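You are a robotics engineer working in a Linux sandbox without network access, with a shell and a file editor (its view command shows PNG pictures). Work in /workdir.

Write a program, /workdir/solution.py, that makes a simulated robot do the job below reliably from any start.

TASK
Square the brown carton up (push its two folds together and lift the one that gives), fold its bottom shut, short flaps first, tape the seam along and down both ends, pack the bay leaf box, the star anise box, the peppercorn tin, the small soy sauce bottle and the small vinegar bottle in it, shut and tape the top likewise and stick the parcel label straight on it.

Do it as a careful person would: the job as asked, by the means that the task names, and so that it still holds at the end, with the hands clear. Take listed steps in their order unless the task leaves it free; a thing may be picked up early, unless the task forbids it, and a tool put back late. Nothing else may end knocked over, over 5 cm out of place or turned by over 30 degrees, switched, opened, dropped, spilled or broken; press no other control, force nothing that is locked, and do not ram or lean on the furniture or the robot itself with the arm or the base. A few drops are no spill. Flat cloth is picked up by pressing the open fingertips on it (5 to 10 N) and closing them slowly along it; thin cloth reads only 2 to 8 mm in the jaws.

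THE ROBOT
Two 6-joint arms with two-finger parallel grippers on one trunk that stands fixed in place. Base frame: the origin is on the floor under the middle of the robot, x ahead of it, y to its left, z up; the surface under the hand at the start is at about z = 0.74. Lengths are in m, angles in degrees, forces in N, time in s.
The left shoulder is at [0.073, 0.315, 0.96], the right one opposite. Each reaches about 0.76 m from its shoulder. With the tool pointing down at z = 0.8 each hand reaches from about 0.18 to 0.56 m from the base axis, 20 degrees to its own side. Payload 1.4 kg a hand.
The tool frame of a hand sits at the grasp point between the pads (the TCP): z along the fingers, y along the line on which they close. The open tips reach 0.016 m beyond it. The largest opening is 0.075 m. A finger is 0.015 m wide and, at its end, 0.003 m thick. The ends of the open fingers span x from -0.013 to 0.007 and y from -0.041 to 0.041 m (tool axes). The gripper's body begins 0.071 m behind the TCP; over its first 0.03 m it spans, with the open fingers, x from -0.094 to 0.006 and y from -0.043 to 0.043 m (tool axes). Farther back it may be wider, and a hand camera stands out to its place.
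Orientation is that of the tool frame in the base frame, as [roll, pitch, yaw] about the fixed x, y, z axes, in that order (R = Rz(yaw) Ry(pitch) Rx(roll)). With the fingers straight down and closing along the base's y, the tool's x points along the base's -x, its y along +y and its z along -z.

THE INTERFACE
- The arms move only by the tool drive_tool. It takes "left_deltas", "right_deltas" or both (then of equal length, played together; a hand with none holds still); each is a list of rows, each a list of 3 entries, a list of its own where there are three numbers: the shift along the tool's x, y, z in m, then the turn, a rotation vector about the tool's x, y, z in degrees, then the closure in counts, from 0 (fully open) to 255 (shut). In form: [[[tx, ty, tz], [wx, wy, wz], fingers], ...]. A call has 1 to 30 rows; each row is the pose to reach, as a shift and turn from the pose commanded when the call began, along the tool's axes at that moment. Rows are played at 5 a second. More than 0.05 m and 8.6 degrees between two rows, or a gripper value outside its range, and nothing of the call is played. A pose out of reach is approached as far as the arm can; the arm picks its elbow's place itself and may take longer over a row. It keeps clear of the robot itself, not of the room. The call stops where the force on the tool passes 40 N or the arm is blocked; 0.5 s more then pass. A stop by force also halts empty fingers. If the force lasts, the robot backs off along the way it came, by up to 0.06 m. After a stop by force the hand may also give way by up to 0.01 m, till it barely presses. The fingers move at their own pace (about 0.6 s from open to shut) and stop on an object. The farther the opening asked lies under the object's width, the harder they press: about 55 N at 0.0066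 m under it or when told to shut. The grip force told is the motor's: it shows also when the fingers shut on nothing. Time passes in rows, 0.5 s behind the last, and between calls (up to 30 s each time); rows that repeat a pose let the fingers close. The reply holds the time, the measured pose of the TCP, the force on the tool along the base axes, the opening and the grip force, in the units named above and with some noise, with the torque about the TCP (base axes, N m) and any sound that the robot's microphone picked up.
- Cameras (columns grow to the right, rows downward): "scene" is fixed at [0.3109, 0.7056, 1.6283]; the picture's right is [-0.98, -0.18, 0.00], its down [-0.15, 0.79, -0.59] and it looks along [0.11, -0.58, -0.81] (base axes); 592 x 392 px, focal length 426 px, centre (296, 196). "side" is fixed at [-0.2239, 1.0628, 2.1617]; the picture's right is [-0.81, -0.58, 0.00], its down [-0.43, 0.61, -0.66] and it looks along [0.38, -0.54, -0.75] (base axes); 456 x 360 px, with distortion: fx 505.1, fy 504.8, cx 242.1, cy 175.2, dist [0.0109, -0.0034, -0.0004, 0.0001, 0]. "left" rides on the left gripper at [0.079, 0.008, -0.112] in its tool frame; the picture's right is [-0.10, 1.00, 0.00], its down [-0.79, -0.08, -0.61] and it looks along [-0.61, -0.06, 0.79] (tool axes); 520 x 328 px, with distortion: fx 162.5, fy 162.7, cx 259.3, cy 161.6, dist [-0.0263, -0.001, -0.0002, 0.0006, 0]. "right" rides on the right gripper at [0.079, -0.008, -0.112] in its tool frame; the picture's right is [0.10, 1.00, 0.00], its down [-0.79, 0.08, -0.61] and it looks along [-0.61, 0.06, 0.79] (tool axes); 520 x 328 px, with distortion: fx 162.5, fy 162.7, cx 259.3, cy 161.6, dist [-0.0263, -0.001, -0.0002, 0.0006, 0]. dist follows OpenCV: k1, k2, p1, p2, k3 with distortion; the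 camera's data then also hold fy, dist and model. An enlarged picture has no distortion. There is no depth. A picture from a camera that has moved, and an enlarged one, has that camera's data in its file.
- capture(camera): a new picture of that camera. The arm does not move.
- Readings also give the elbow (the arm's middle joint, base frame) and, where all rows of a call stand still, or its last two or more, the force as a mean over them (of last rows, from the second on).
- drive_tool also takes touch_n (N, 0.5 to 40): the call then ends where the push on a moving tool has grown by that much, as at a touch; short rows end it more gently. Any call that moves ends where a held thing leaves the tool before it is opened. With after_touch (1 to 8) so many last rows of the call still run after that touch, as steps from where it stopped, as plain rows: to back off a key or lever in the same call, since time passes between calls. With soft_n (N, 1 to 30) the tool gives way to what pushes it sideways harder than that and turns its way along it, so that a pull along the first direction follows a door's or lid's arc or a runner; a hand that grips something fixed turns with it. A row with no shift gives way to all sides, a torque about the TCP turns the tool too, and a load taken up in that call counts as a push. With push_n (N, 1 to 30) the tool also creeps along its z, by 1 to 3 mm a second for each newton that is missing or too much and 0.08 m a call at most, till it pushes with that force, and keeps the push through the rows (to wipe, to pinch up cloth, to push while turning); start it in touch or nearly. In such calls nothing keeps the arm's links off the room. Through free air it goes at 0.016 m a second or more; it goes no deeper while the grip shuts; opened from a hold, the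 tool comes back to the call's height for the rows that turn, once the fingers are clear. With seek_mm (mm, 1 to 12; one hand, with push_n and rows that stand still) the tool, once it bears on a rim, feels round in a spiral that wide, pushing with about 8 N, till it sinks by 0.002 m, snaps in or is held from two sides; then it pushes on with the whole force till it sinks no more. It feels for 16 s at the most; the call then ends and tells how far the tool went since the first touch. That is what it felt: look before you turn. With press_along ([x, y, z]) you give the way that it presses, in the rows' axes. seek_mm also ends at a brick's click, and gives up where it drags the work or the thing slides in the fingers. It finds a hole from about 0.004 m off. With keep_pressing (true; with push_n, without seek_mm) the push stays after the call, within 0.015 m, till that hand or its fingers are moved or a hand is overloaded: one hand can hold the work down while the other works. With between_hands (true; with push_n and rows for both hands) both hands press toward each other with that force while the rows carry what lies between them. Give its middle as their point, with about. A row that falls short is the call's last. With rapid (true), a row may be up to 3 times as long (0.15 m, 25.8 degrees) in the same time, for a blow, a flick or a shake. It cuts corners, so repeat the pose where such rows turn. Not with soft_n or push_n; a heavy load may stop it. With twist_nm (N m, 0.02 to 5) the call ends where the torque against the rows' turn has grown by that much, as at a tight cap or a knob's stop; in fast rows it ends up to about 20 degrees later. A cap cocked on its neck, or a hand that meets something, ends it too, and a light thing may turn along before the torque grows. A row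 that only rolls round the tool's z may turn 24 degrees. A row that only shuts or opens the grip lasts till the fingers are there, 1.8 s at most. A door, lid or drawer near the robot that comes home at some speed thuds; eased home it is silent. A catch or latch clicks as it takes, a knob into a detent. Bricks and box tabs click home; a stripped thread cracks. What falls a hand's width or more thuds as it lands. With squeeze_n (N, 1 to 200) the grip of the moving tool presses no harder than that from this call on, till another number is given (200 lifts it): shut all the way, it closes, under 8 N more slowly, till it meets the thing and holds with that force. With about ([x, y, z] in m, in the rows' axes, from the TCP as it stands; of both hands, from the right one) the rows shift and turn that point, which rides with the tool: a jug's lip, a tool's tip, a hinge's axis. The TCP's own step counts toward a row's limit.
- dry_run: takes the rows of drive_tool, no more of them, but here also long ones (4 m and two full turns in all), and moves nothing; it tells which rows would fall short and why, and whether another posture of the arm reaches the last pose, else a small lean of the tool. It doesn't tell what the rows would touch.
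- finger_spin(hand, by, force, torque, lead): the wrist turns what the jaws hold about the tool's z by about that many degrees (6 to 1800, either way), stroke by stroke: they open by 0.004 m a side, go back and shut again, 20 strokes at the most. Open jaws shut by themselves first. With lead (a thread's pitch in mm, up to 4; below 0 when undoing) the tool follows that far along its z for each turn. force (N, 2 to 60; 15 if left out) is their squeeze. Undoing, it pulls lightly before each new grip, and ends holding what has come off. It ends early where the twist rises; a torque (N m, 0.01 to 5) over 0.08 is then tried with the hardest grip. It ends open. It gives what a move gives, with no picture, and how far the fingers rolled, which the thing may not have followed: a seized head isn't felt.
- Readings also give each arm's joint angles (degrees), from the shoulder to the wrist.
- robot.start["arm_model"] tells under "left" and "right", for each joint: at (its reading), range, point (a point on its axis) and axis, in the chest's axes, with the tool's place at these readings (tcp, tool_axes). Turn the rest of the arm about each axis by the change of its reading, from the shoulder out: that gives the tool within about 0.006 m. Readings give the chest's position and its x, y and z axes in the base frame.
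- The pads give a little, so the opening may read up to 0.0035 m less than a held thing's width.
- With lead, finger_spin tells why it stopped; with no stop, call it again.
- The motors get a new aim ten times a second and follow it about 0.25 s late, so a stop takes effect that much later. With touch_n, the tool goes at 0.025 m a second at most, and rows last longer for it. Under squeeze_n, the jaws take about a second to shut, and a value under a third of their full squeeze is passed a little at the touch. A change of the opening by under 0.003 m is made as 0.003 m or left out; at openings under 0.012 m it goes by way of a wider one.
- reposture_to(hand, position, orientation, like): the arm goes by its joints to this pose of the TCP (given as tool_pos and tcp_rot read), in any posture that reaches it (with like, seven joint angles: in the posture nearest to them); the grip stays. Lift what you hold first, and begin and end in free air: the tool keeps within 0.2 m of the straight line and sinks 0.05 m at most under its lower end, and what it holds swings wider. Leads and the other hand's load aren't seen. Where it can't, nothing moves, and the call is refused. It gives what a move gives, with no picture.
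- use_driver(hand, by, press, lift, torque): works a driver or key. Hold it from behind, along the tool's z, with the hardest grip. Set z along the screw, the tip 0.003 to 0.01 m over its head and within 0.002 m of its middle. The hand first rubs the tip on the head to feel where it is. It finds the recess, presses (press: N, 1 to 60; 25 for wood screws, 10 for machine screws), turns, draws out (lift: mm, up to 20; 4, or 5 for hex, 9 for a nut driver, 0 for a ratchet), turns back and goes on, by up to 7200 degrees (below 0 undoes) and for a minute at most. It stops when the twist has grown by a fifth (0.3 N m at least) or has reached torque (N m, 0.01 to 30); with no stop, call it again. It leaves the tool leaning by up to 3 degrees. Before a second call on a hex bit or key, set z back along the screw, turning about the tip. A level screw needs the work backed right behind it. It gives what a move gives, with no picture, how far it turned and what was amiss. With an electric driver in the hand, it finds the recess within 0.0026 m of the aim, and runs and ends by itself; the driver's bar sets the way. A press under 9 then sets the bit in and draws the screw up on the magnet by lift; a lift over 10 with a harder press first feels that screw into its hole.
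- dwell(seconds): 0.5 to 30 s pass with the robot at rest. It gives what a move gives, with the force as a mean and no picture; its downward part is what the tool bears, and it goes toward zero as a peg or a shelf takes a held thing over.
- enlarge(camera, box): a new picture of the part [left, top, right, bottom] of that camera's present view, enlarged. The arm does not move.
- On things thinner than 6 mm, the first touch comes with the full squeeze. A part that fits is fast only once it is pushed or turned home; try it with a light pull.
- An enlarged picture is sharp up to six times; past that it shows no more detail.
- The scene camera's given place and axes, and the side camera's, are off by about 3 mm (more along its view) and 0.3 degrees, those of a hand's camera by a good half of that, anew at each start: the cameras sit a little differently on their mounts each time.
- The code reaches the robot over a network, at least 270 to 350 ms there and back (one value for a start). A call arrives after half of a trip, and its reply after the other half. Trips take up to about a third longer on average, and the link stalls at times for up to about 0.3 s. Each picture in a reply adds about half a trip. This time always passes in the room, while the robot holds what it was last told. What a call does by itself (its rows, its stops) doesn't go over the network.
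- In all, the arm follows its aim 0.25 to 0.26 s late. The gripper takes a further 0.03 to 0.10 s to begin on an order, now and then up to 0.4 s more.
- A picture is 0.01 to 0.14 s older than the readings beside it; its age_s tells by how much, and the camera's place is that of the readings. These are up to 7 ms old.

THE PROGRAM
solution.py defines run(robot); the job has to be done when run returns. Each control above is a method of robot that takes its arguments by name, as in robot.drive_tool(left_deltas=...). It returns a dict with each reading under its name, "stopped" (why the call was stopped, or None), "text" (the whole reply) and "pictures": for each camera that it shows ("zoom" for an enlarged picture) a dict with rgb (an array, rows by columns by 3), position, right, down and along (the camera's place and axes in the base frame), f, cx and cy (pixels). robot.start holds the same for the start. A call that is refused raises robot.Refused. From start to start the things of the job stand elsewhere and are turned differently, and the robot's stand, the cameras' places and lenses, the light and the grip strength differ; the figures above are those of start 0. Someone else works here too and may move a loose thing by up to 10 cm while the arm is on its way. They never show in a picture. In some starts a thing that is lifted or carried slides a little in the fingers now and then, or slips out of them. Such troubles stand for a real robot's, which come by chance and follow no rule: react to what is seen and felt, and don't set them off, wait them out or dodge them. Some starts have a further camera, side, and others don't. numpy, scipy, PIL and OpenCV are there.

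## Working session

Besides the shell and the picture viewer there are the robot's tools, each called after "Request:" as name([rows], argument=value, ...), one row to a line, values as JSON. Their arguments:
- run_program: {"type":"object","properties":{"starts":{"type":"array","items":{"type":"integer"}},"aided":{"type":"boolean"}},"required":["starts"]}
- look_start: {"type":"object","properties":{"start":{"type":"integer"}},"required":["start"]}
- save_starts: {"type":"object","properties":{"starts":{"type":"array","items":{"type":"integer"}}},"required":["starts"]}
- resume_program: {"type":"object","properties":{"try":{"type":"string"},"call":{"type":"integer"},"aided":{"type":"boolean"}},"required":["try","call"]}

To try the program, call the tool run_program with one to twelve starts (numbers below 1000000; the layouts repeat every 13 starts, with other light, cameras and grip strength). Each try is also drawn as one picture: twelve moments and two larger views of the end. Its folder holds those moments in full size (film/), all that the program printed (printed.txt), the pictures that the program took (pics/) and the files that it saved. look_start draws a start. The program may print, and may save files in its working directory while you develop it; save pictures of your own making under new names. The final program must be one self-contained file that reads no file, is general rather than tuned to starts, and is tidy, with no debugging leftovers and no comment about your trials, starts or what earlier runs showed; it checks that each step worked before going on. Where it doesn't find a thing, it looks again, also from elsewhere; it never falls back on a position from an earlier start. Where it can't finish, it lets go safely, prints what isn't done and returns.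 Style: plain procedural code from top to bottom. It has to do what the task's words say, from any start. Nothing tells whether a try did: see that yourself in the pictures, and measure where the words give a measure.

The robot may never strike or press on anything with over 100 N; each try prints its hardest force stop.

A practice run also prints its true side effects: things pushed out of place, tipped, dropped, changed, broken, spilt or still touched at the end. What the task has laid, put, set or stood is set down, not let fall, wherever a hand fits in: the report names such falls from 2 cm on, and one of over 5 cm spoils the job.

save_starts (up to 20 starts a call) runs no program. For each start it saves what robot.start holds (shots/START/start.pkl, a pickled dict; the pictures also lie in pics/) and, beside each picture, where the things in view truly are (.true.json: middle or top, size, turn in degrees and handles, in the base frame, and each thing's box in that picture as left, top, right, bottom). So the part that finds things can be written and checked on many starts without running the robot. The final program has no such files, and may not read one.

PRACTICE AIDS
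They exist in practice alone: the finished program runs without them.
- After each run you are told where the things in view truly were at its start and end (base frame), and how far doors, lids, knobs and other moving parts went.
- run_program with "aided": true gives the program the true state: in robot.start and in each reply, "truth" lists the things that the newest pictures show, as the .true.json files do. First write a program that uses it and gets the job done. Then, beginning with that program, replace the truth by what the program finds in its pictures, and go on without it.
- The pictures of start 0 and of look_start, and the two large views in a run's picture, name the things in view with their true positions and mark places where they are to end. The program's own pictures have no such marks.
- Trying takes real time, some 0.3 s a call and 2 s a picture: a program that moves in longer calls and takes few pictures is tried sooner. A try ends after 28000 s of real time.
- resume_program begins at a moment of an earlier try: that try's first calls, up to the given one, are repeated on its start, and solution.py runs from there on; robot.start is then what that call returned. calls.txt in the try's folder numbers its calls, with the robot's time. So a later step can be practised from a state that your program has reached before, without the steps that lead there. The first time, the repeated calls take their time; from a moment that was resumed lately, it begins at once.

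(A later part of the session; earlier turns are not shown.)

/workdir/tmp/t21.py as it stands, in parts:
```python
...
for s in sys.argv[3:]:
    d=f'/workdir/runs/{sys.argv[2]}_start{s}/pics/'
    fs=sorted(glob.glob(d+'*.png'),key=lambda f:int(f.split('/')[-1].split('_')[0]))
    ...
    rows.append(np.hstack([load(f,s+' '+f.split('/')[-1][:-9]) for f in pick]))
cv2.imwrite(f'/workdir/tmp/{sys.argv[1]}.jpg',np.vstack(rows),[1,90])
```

View /workdir/tmp/montA.jpg

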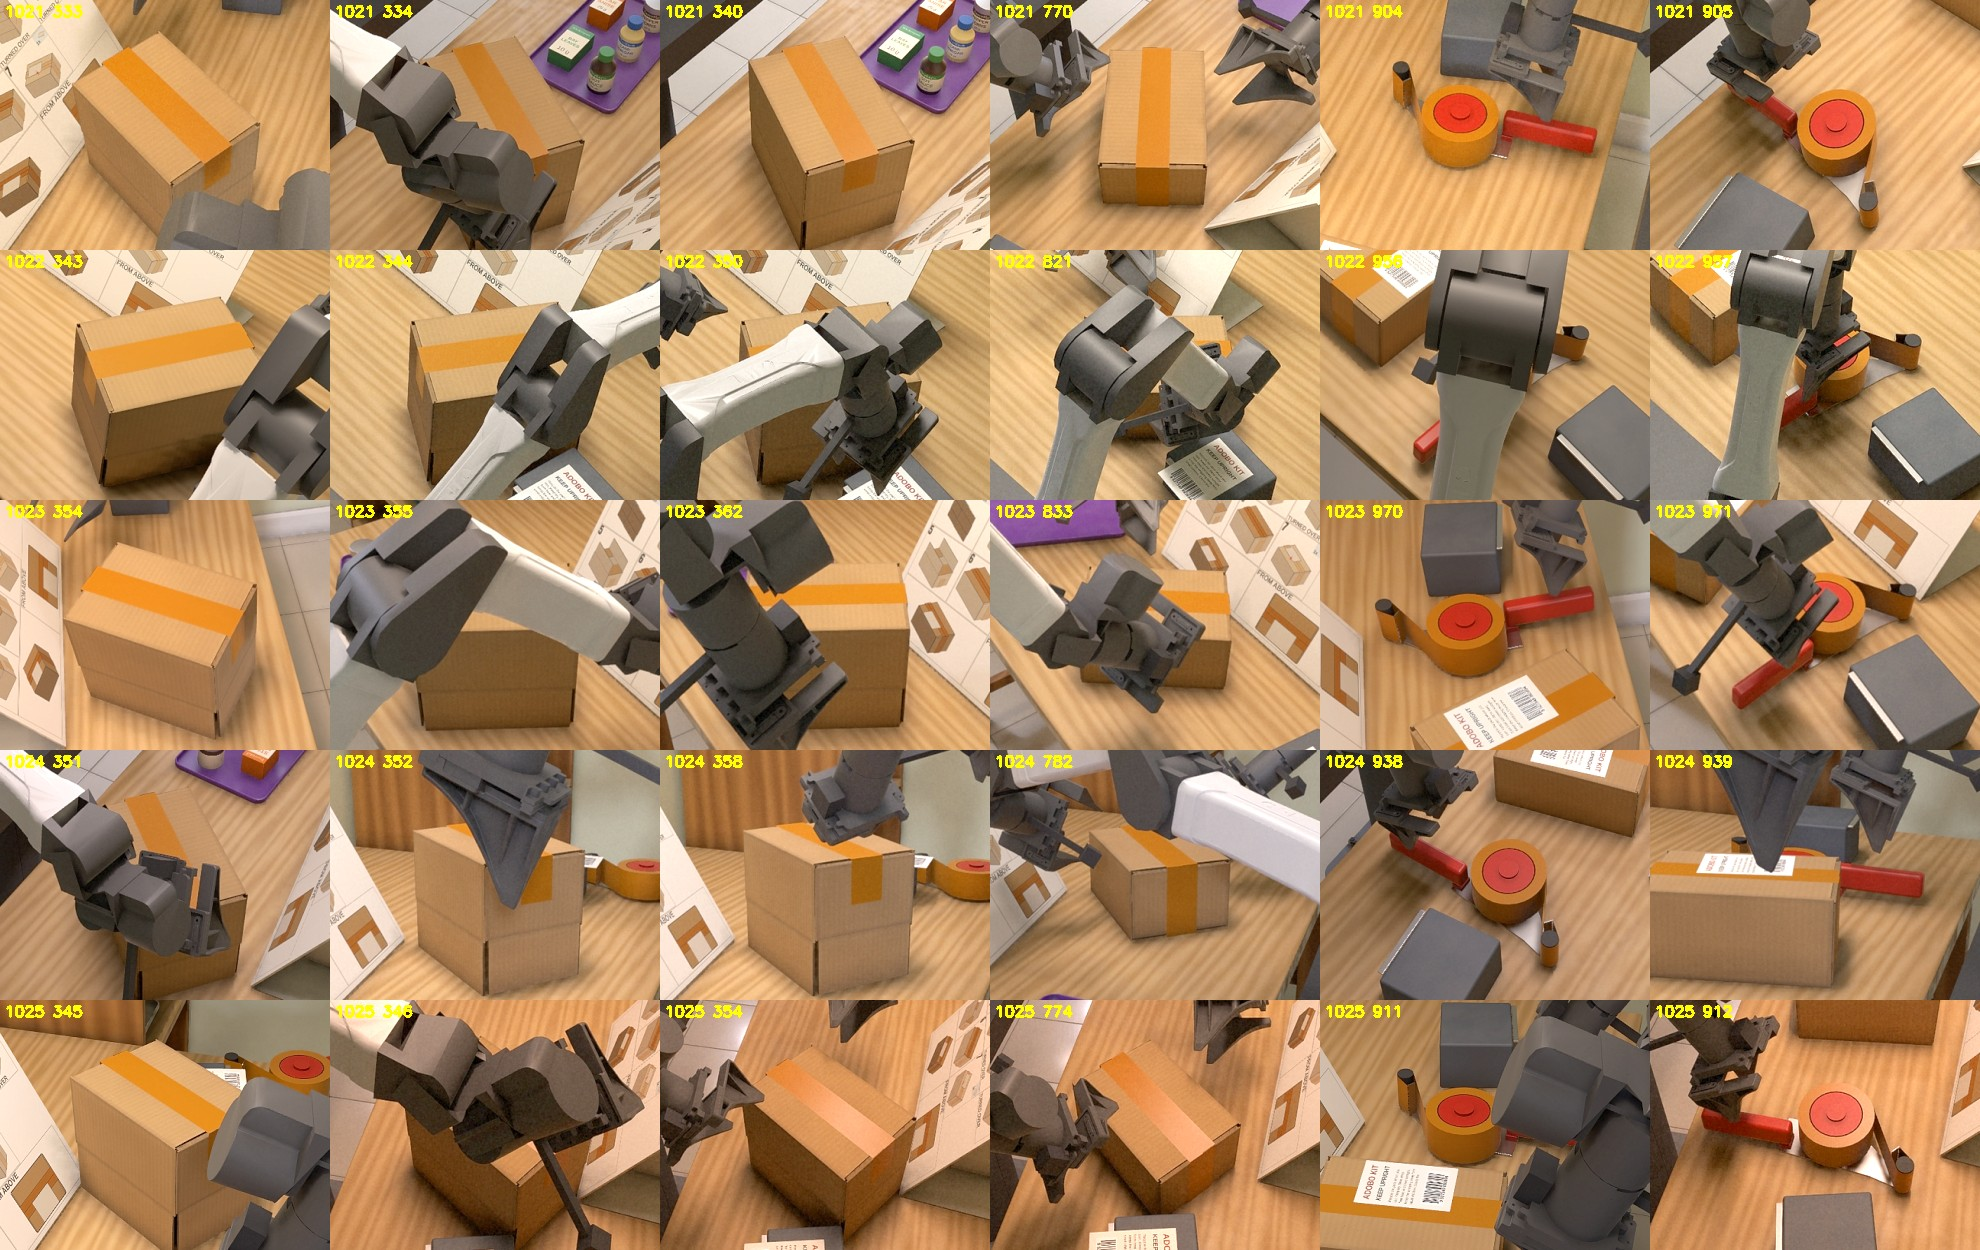

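View /workdir/tmp/montB.jpg

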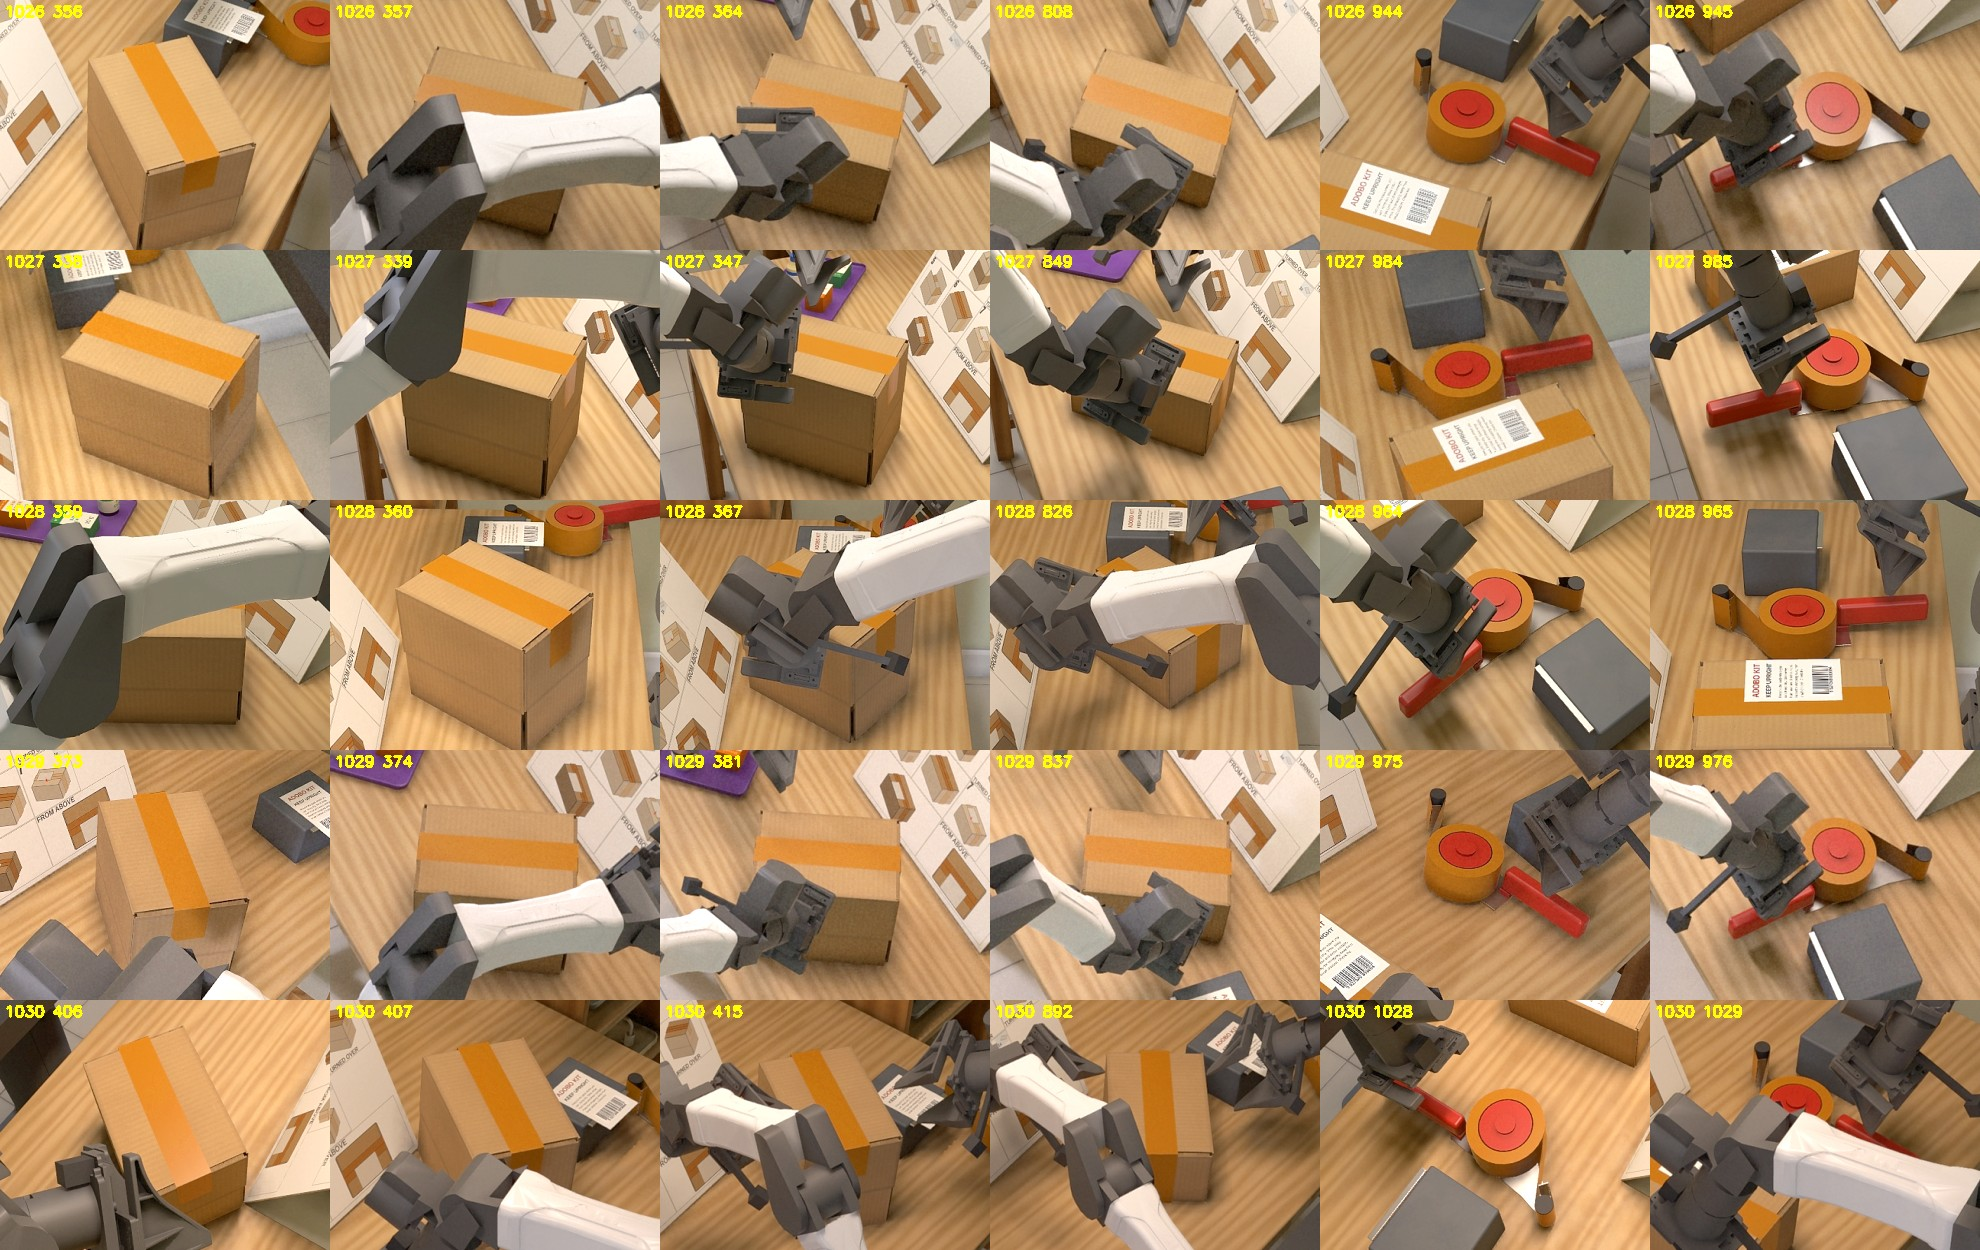

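```bash
cd /workdir && cat new/k_tape.py | sed -n 110,202p; ls runs/120_start1021/pics | wc -l; ls runs/120_start1021/pics | tail -30 | tr '\n' ' '
```

```text
    """Rolls the gun along the carton's top to y; returns the roller's height."""
    z = roll_to(y, LEVEL, slope, -UP, 5)[1]
    if z < LEVEL - 0.016:
        raise Trouble("the tape gun has slipped off the carton's top")
    return z


def set_on_top(y):
    """Lifts the roller over the carton's right edge and sets it down at y, or else a little farther in; returns that y and its height."""
    for start in (y, y + 0.014):
        for back, above, force in ((0.024, 0.016, 0), (0.012, 0.014, 0), (0, 0.01, 0), (0, 0, 2.5), (0, 0, 5)):
            z = roll_to(start - back, LEVEL + above, 86, -UP * (force > 0), force)[1]
        if z > LEVEL - 0.012:
            return start, z
    raise Trouble("the tape gun does not get onto the carton's top")


def tape_up(harder):
    """Rolls the tape up the carton's right end and onto its top; returns where the roller stands.

    The carton's place is put right by where the wall is felt. As it may only have swayed, the roller also goes back toward the edge."""
    for y in (-RIM - 0.02, -RIM - 0.008):
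        roll_to(y, LOW, 86, NONE, 0)
    touch, _, wall = [roll_to(-RIM, LOW, 86, Y, force)[0] for force in (2, 5, 5)]
    heights = np.linspace(LOW, TOP - 0.002, 7)[1:]
    wall = max([roll_to(wall, z, 86, Y, harder + np.interp(z, [TOP - 0.02, TOP], [5, 3.6]))[0] for z in heights][:-1])
    slid, back = max(0, wall + RIM - 0.009), np.clip(wall - touch, 0.003, 0.01) + 0.008 * harder
    S["things"]["carton"] = S["things"]["carton"] @ pose(slid * Y)
    start, top = set_on_top(wall - slid + 0.024)
    for y in np.linspace(start, start - back, 4)[1:]:
        if roll_to(y, LEVEL, 86, -UP, 5 + harder)[1] < top - 0.005:
            return set_on_top(start)[0]
    return y


def tape_along(start):
    """Rolls the tape along the seam, while the left hand moves from the flaps to beside the seam; returns the roller's height."""
    B = S["things"]["carton"]
    for y in np.linspace(start, 0.0, 7)[1:]:
        roll_on_top(y, np.interp(y, [-0.1, -0.03], [86, 75]))
    go("left", here("left"), backed(here("left"), 0.1), step=0.015)
    travel("left", rest_pose("left"), room(), 0.0)
    for y in np.linspace(0.0, 0.07, 5)[1:]:
        top = roll_on_top(y, np.interp(y, [0, 0.07], [75, 40]))
    press_down(B @ steadying(B)[0], 19)
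    for y, force in ((0.085, 6), (0.093, 6), (0.101, 5.5), (0.109, 3.5)):
        roll_to(y, top, 40, -UP, force)
    return top


def tape_down(top, harder):
    """Rolls the tape down the carton's left end, cuts it and takes both hands away."""
    for y, z in ((END + 0.004, top + 0.003), (RIM + 0.02, top), (RIM + 0.02, top - 0.024), (RIM + 0.008, top - 0.024)):
        reached = roll_to(y, z, 40, NONE, 0)
    if reached[1] > top - 0.012:
        raise Trouble("the tape gun does not get over the carton's edge")
    wall = roll_to(RIM, z, 40, -Y, 2.5)[0]
    for z in np.linspace(z, top - LEVEL + LOW, 6):
        wall = max(roll_to(wall, z, 40, -Y, 5.8 + harder)[0], RIM - 0.025)
    for slope in (48, 56, 64):
        roll_to(wall, z, slope, -Y, 4.5)
    roll_to(wall + 0.02, z, 50, NONE, 0)
    go("left", here("left"), backed(here("left"), 0.08), step=0.015)
    rest("left")
    go("right", S["things"]["carton"] @ rolling(wall + 0.03, TOP + 0.07, 50) @ WORKING, step=0.015)


def look_at_tape():
    """Looks at the shut carton's right end and, for as long as some of the tape does not show, from elsewhere; tells whether none is missing."""
    find_carton()
    pictures, B = [], S["things"]["carton"]
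    for hand, place, facing in (("right", [0, -END, 0.03], -Y), ("left", [0, 0.04, TOP], unit(Y + UP)), ("right", [0, -0.04, TOP], UP)):
        travel(hand, lookout(hand, apply(B, place), B[:3, :3] @ facing), room())
        pictures += glance(B[:3, 3])
        for picture in pictures[-3:]: keep("taped", picture["rgb"])  #dbg
        rest(hand)
        shows = tape_shows(pictures)
        if shows.min() > 0:
            break
    return S["upper"] == SHUT and shows.min() >= 0


def tape_seam():
    """Lays one strip of tape up the carton's right end, along the seam and down its left end; after a gap, the next pass presses harder."""
    harder = S.get("harder", 0.0)
    bring_gun()
    tape_down(tape_along(tape_up(harder)), harder)
    lay_gun(S["held"]["right"]["place"])
    S["harder"] = 0.0 if look_at_tape() else harder + 0.7
    if S["harder"]:
        raise Trouble("the tape does not lie all along the seam")


380
826_zoom.json 826_zoom.png 881_zoom.json 881_zoom.png 882_zoom.json 882_zoom.png 883_left.json 883_left.png 884_right.json 884_right.png 885_zoom.json 885_zoom.png 886_zoom.json 886_zoom.png 887_left.json 887_left.png 888_right.json 888_right.png 890_zoom.json 890_zoom.png 891_zoom.json 891_zoom.png 892_right.json 892_right.png 904_zoom.json 904_zoom.png 905_zoom.json 905_zoom.png 906_right.json 906_right.png 
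```

```bash
cd /workdir && cat > tmp/t22.py <<'EOF'
import sys,glob,cv2,json,numpy as np
cells=[]
def load(f,tag):
    im=cv2.imread(f); h,w=im.shape[:2]
    im=im[int(h*.2):int(h*.8),int(w*.29):int(w*.71)]
    im=cv2.resize(im,(380,340),interpolation=cv2.INTER_CUBIC).astype(np.float32)/255
    im=((im/np.percentile(im,99)).clip(0,1)**0.65*255).astype(np.uint8)
    hsv=cv2.cvtColor(im,cv2.COLOR_BGR2HSV); hsv[...,1]=np.clip(hsv[...,1]*1.3,0,255); im=cv2.cvtColor(hsv,cv2.COLOR_HSV2BGR)
    cv2.putText(im,tag,(4,18),0,0.6,(0,255,255),2); return im
top=[];bot=[]
for s in sys.argv[3:]:
    d=f'/workdir/runs/{sys.argv[2]}_start{s}/pics/'
    fs=sorted(glob.glob(d+'*.png'),key=lambda f:int(f.split('/')[-1].split('_')[0]))
    ns=[int(f.split('/')[-1].split('_')[0]) for f in fs]
    gaps=[i for i in range(1,len(ns)) if 63<=ns[i]-ns[i-1]<=115]
    for g,row,t in ((gaps[0],bot,'bottom'),(gaps[-1],top,'top')):
        r=[f for f in fs[g:g+10] if 'right' in f]
        f=r[1] if len(r)>1 else r[0]
        row.append(load(f,f"{s} {t} "+f.split('/')[-1][:-10]))
rows=[np.hstack(bot[:5]),np.hstack(top[:5]),np.hstack(bot[5:]),np.hstack(top[5:])]
cv2.imwrite(f'/workdir/tmp/{sys.argv[1]}.jpg',np.vstack(rows),[1,90])
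EOF
python3 tmp/t22.py montC 120 $(seq 1021 1030)
python3 - <<'EOF'
import cv2,glob,numpy as np
ims=[]
for s in range(1021,1031):
    f=sorted(glob.glob(f'/workdir/runs/120_start{s}/film/*.png'))[-1]; im=cv2.imread(f); print(im.shape,end=' ')
    im=cv2.resize(im,(660,int(660*im.shape[0]/im.shape[1])),interpolation=cv2.INTER_AREA); cv2.putText(im,str(s),(4,20),0,0.7,(0,255,255),2); ims.append(im)
h=max(i.shape[0] for i in ims); ims=[cv2.copyMakeBorder(i,0,h-i.shape[0],0,0,0) for i in ims]+[np.zeros((h,660,3),np.uint8)]*2
cv2.imwrite('/workdir/tmp/montD.jpg',np.vstack([np.hstack(ims[i:i+3]) for i in range(0,12,3)]),[1,90])
EOF
```

```text
(400, 640, 3) (400, 640, 3) (400, 640, 3) (400, 640, 3) (400, 640, 3) (400, 640, 3) (400, 640, 3) (400, 640, 3) (400, 640, 3) (400, 640, 3) 
```

View /workdir/tmp/montC.jpg

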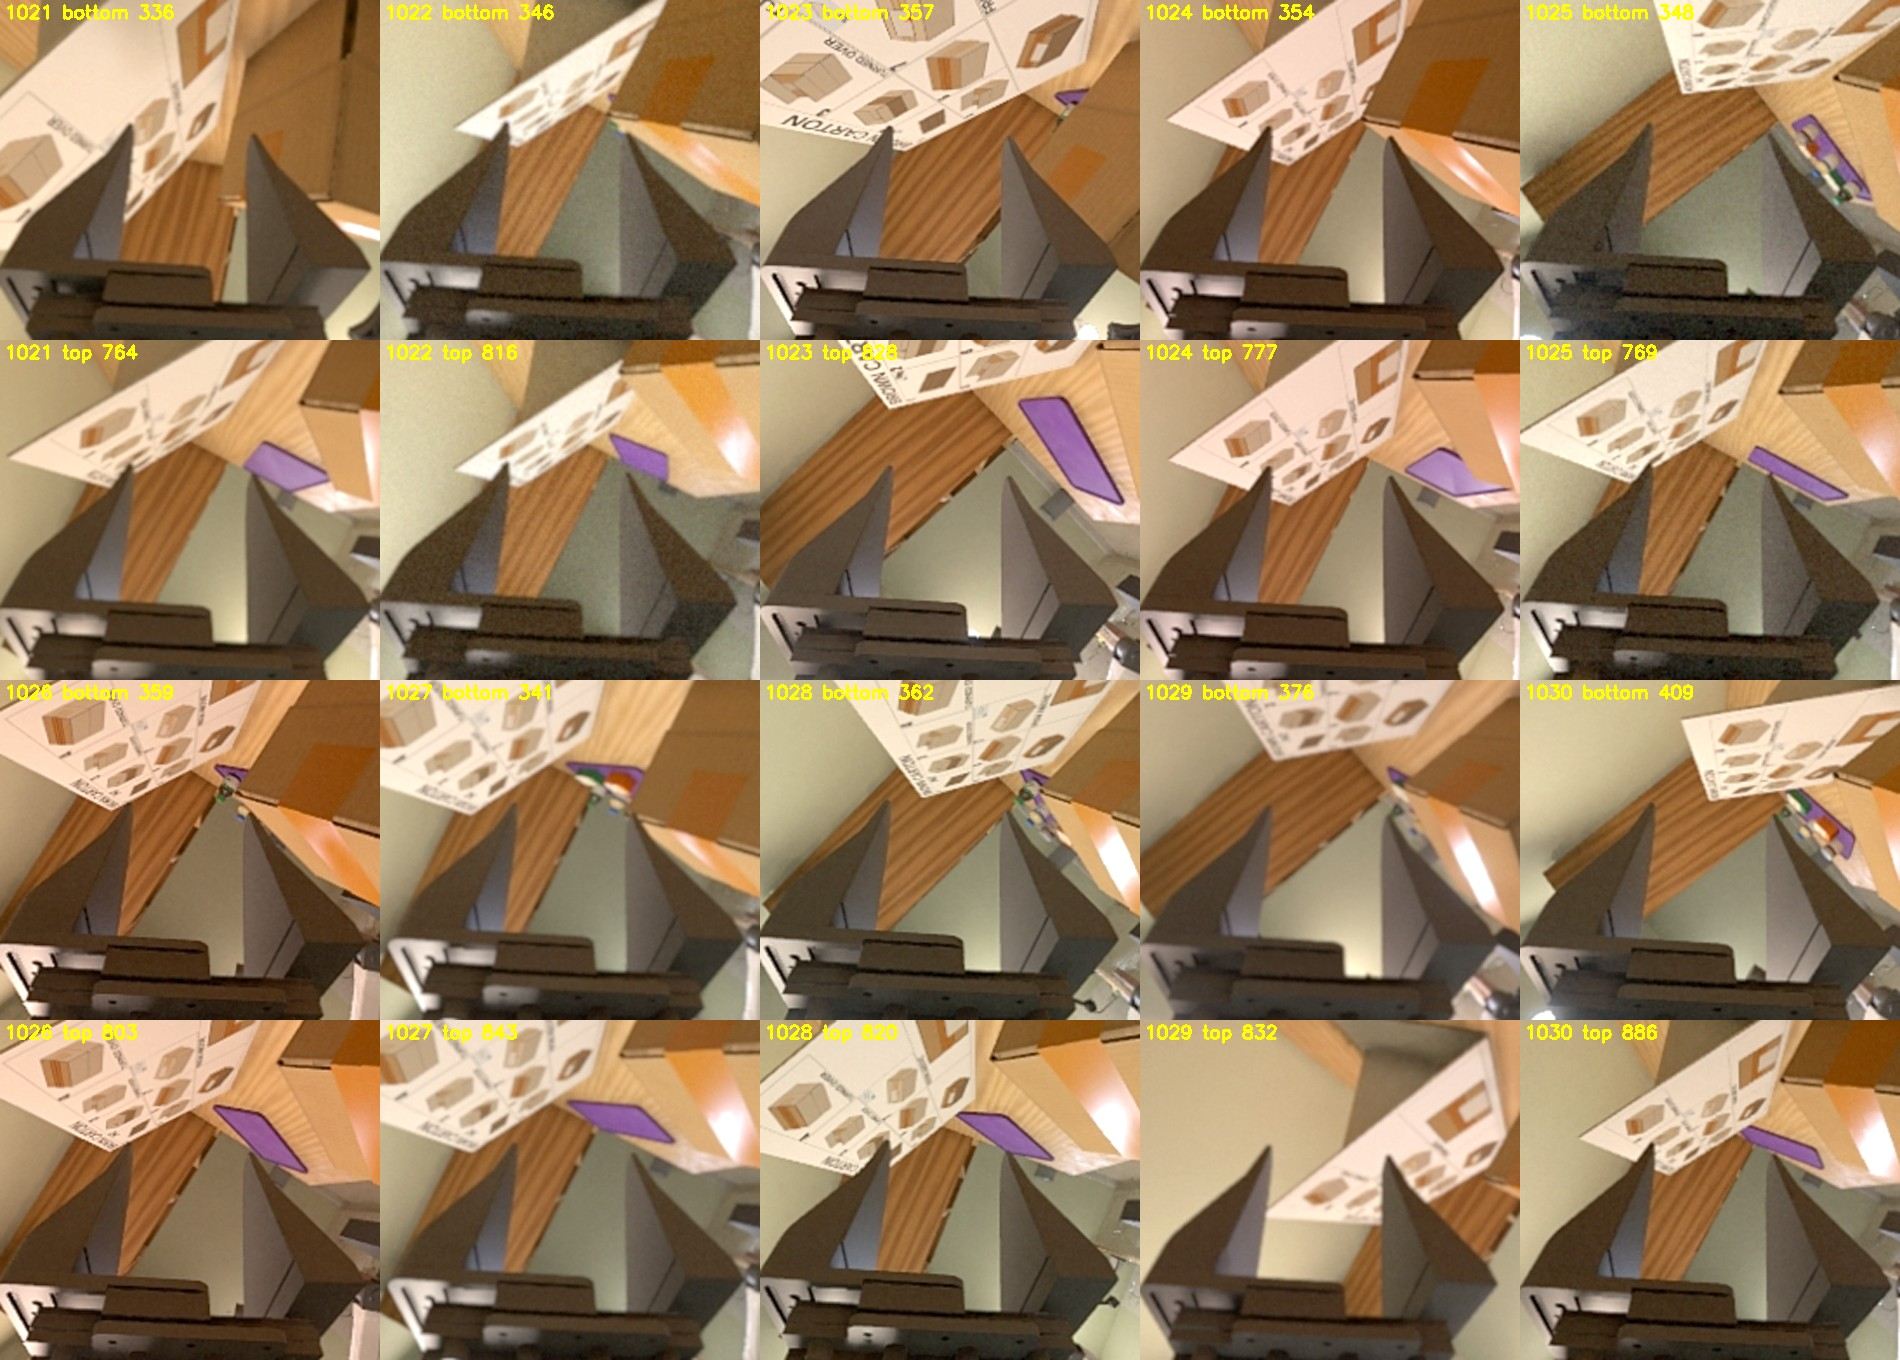

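```bash
cd /workdir && sed -i 's/im=im\[int(h\*.2):int(h\*.8),int(w\*.29):int(w\*.71)\]/im=np.ascontiguousarray(im[0:int(h*.66),int(w*.52):int(w*.99)][::-1,::-1])/' tmp/t22.py && python3 tmp/t22.py montC 120 $(seq 1021 1030)
```

```text
(no output)
```

View /workdir/tmp/montC.jpg

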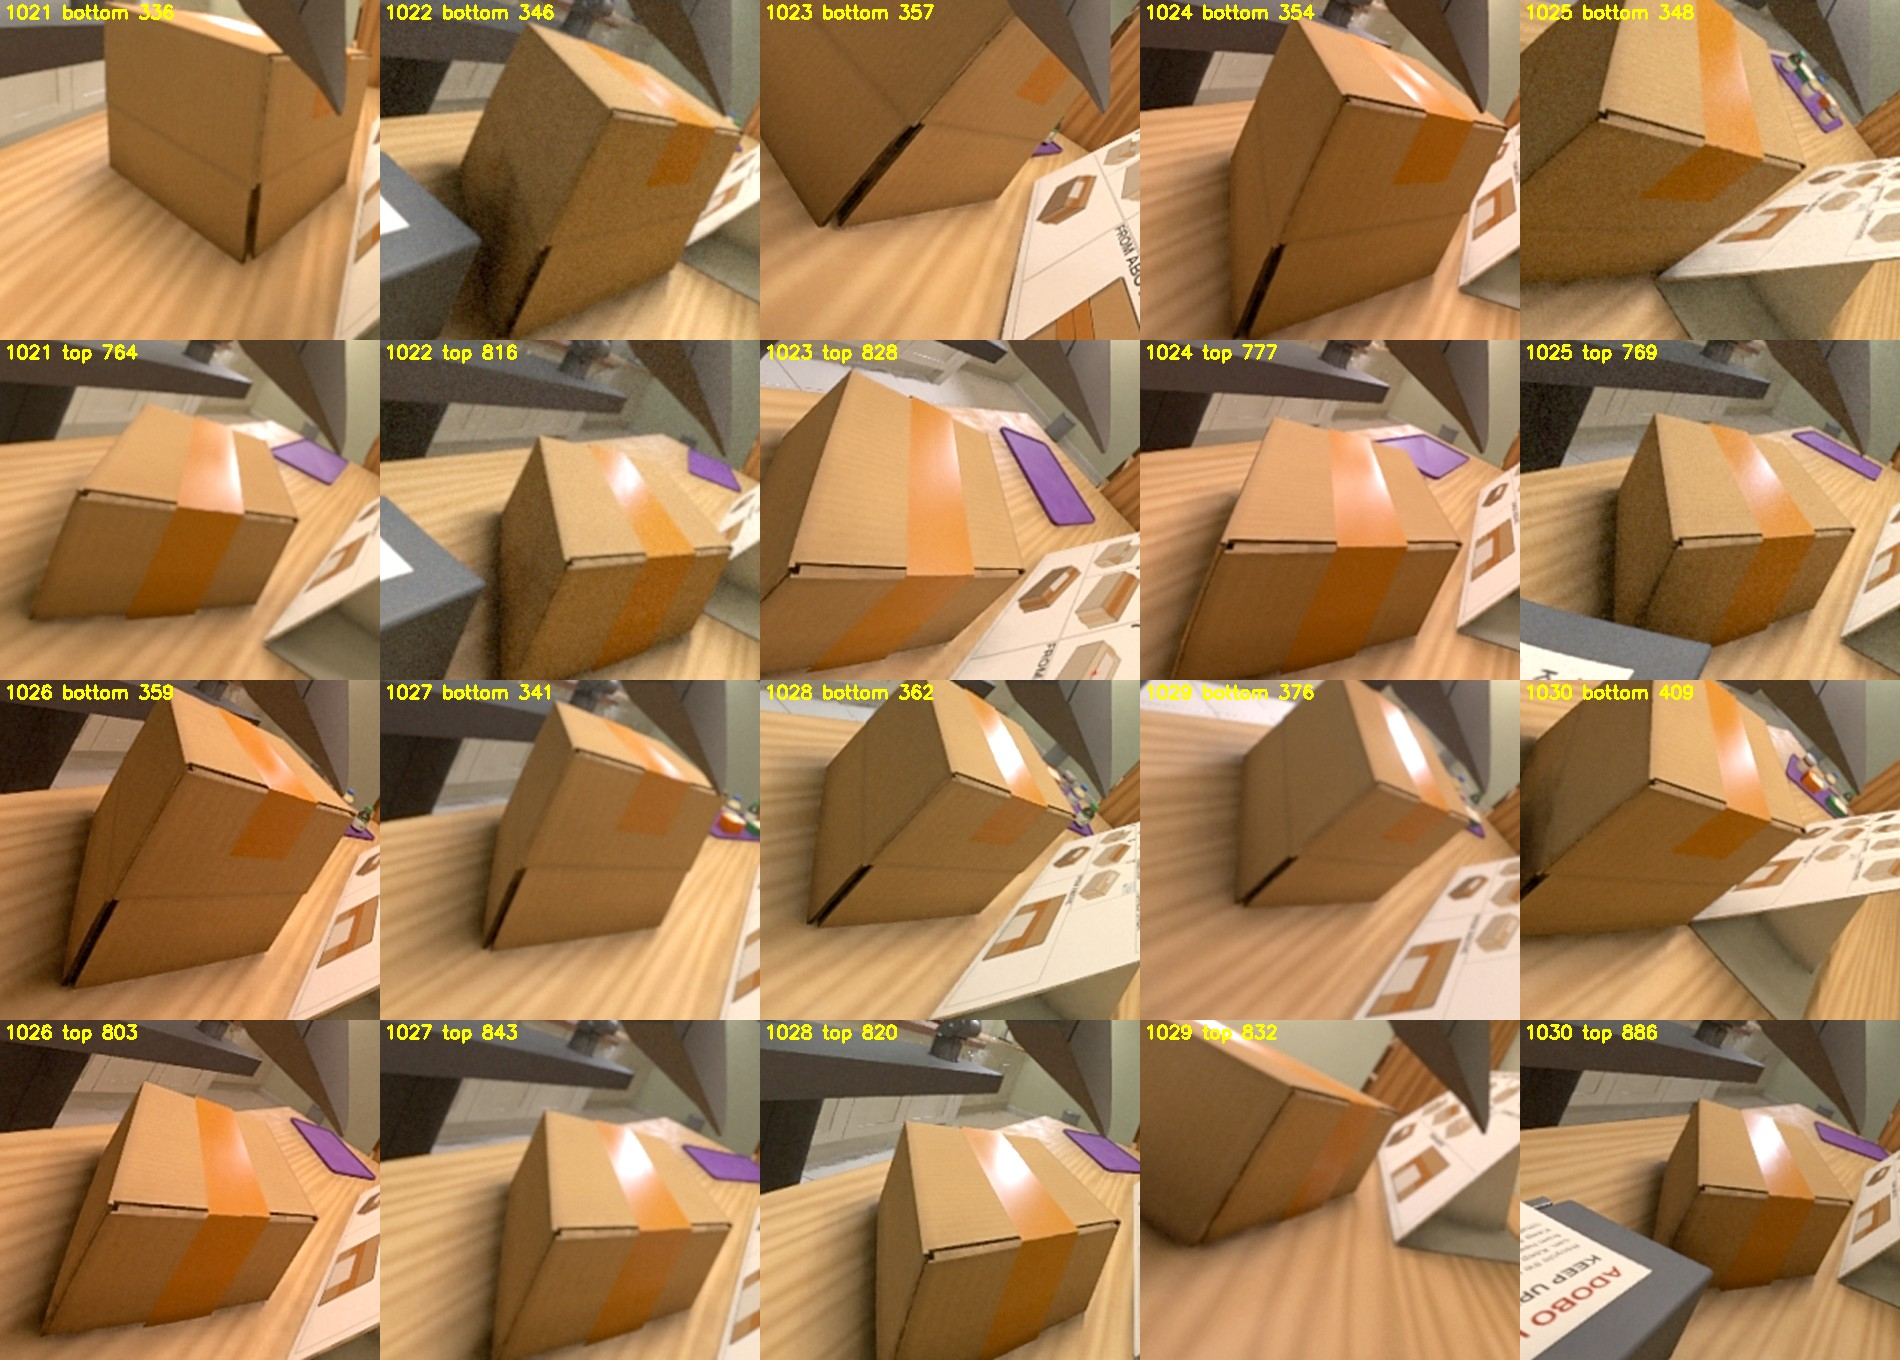

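```bash
cd /workdir && python3 - <<'EOF'
import cv2,numpy as np,glob
def crop(f,x,y,tag,r=32):
    im=cv2.imread(f); im=np.ascontiguousarray(im[max(0,y-r):y+r,x-r:x+r][::-1,::-1]); im=cv2.resize(im,(420,420),interpolation=cv2.INTER_CUBIC).astype(np.float32)/255
    im=(im**0.6*255).astype(np.uint8); hsv=cv2.cvtColor(im,cv2.COLOR_BGR2HSV); hsv[...,1]=np.clip((hsv[...,1].astype(float)-60)*2.2,0,255); im=cv2.cvtColor(hsv,cv2.COLOR_HSV2BGR)
    cv2.putText(im,tag,(4,18),0,0.6,(0,255,255),2); return im
def at(cx,cy): return int(514-cx/380*244), int(216-cy/340*216)
out=[crop(f'runs/120_start{s}/pics/{n}_right.png',*at(cx,cy),str(s)) for s,n,cx,cy in ((1028,362,255,130),(1029,376,275,135),(1023,357,300,60),(1027,341,290,110))]
cv2.imwrite('tmp/montE.jpg',np.hstack(out))
EOF
ls runs/120_start1028/pics | grep png | awk -F_ '$1>=355 && $1<=440' | tr '\n' ' '; echo; ls runs/120_start1029/pics | grep png | awk -F_ '$1>=370 && $1<=450' | tr '\n' ' '
```

```text
355_left.png 359_zoom.png 360_zoom.png 361_left.png 362_right.png 366_zoom.png 367_zoom.png 368_left.png 369_right.png 395_zoom.png 396_zoom.png 397_left.png 398_right.png 401_zoom.png 402_zoom.png 403_left.png 404_right.png 413_zoom.png 414_zoom.png 415_left.png 416_right.png 420_zoom.png 421_zoom.png 422_left.png 423_right.png 
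373_zoom.png 374_zoom.png 375_left.png 376_right.png 380_zoom.png 381_zoom.png 382_left.png 383_right.png 409_zoom.png 410_zoom.png 411_left.png 412_right.png 416_zoom.png 417_zoom.png 418_left.png 419_right.png 428_zoom.png 429_zoom.png 430_left.png 431_right.png 435_zoom.png 436_zoom.png 437_left.png 438_right.png 
```

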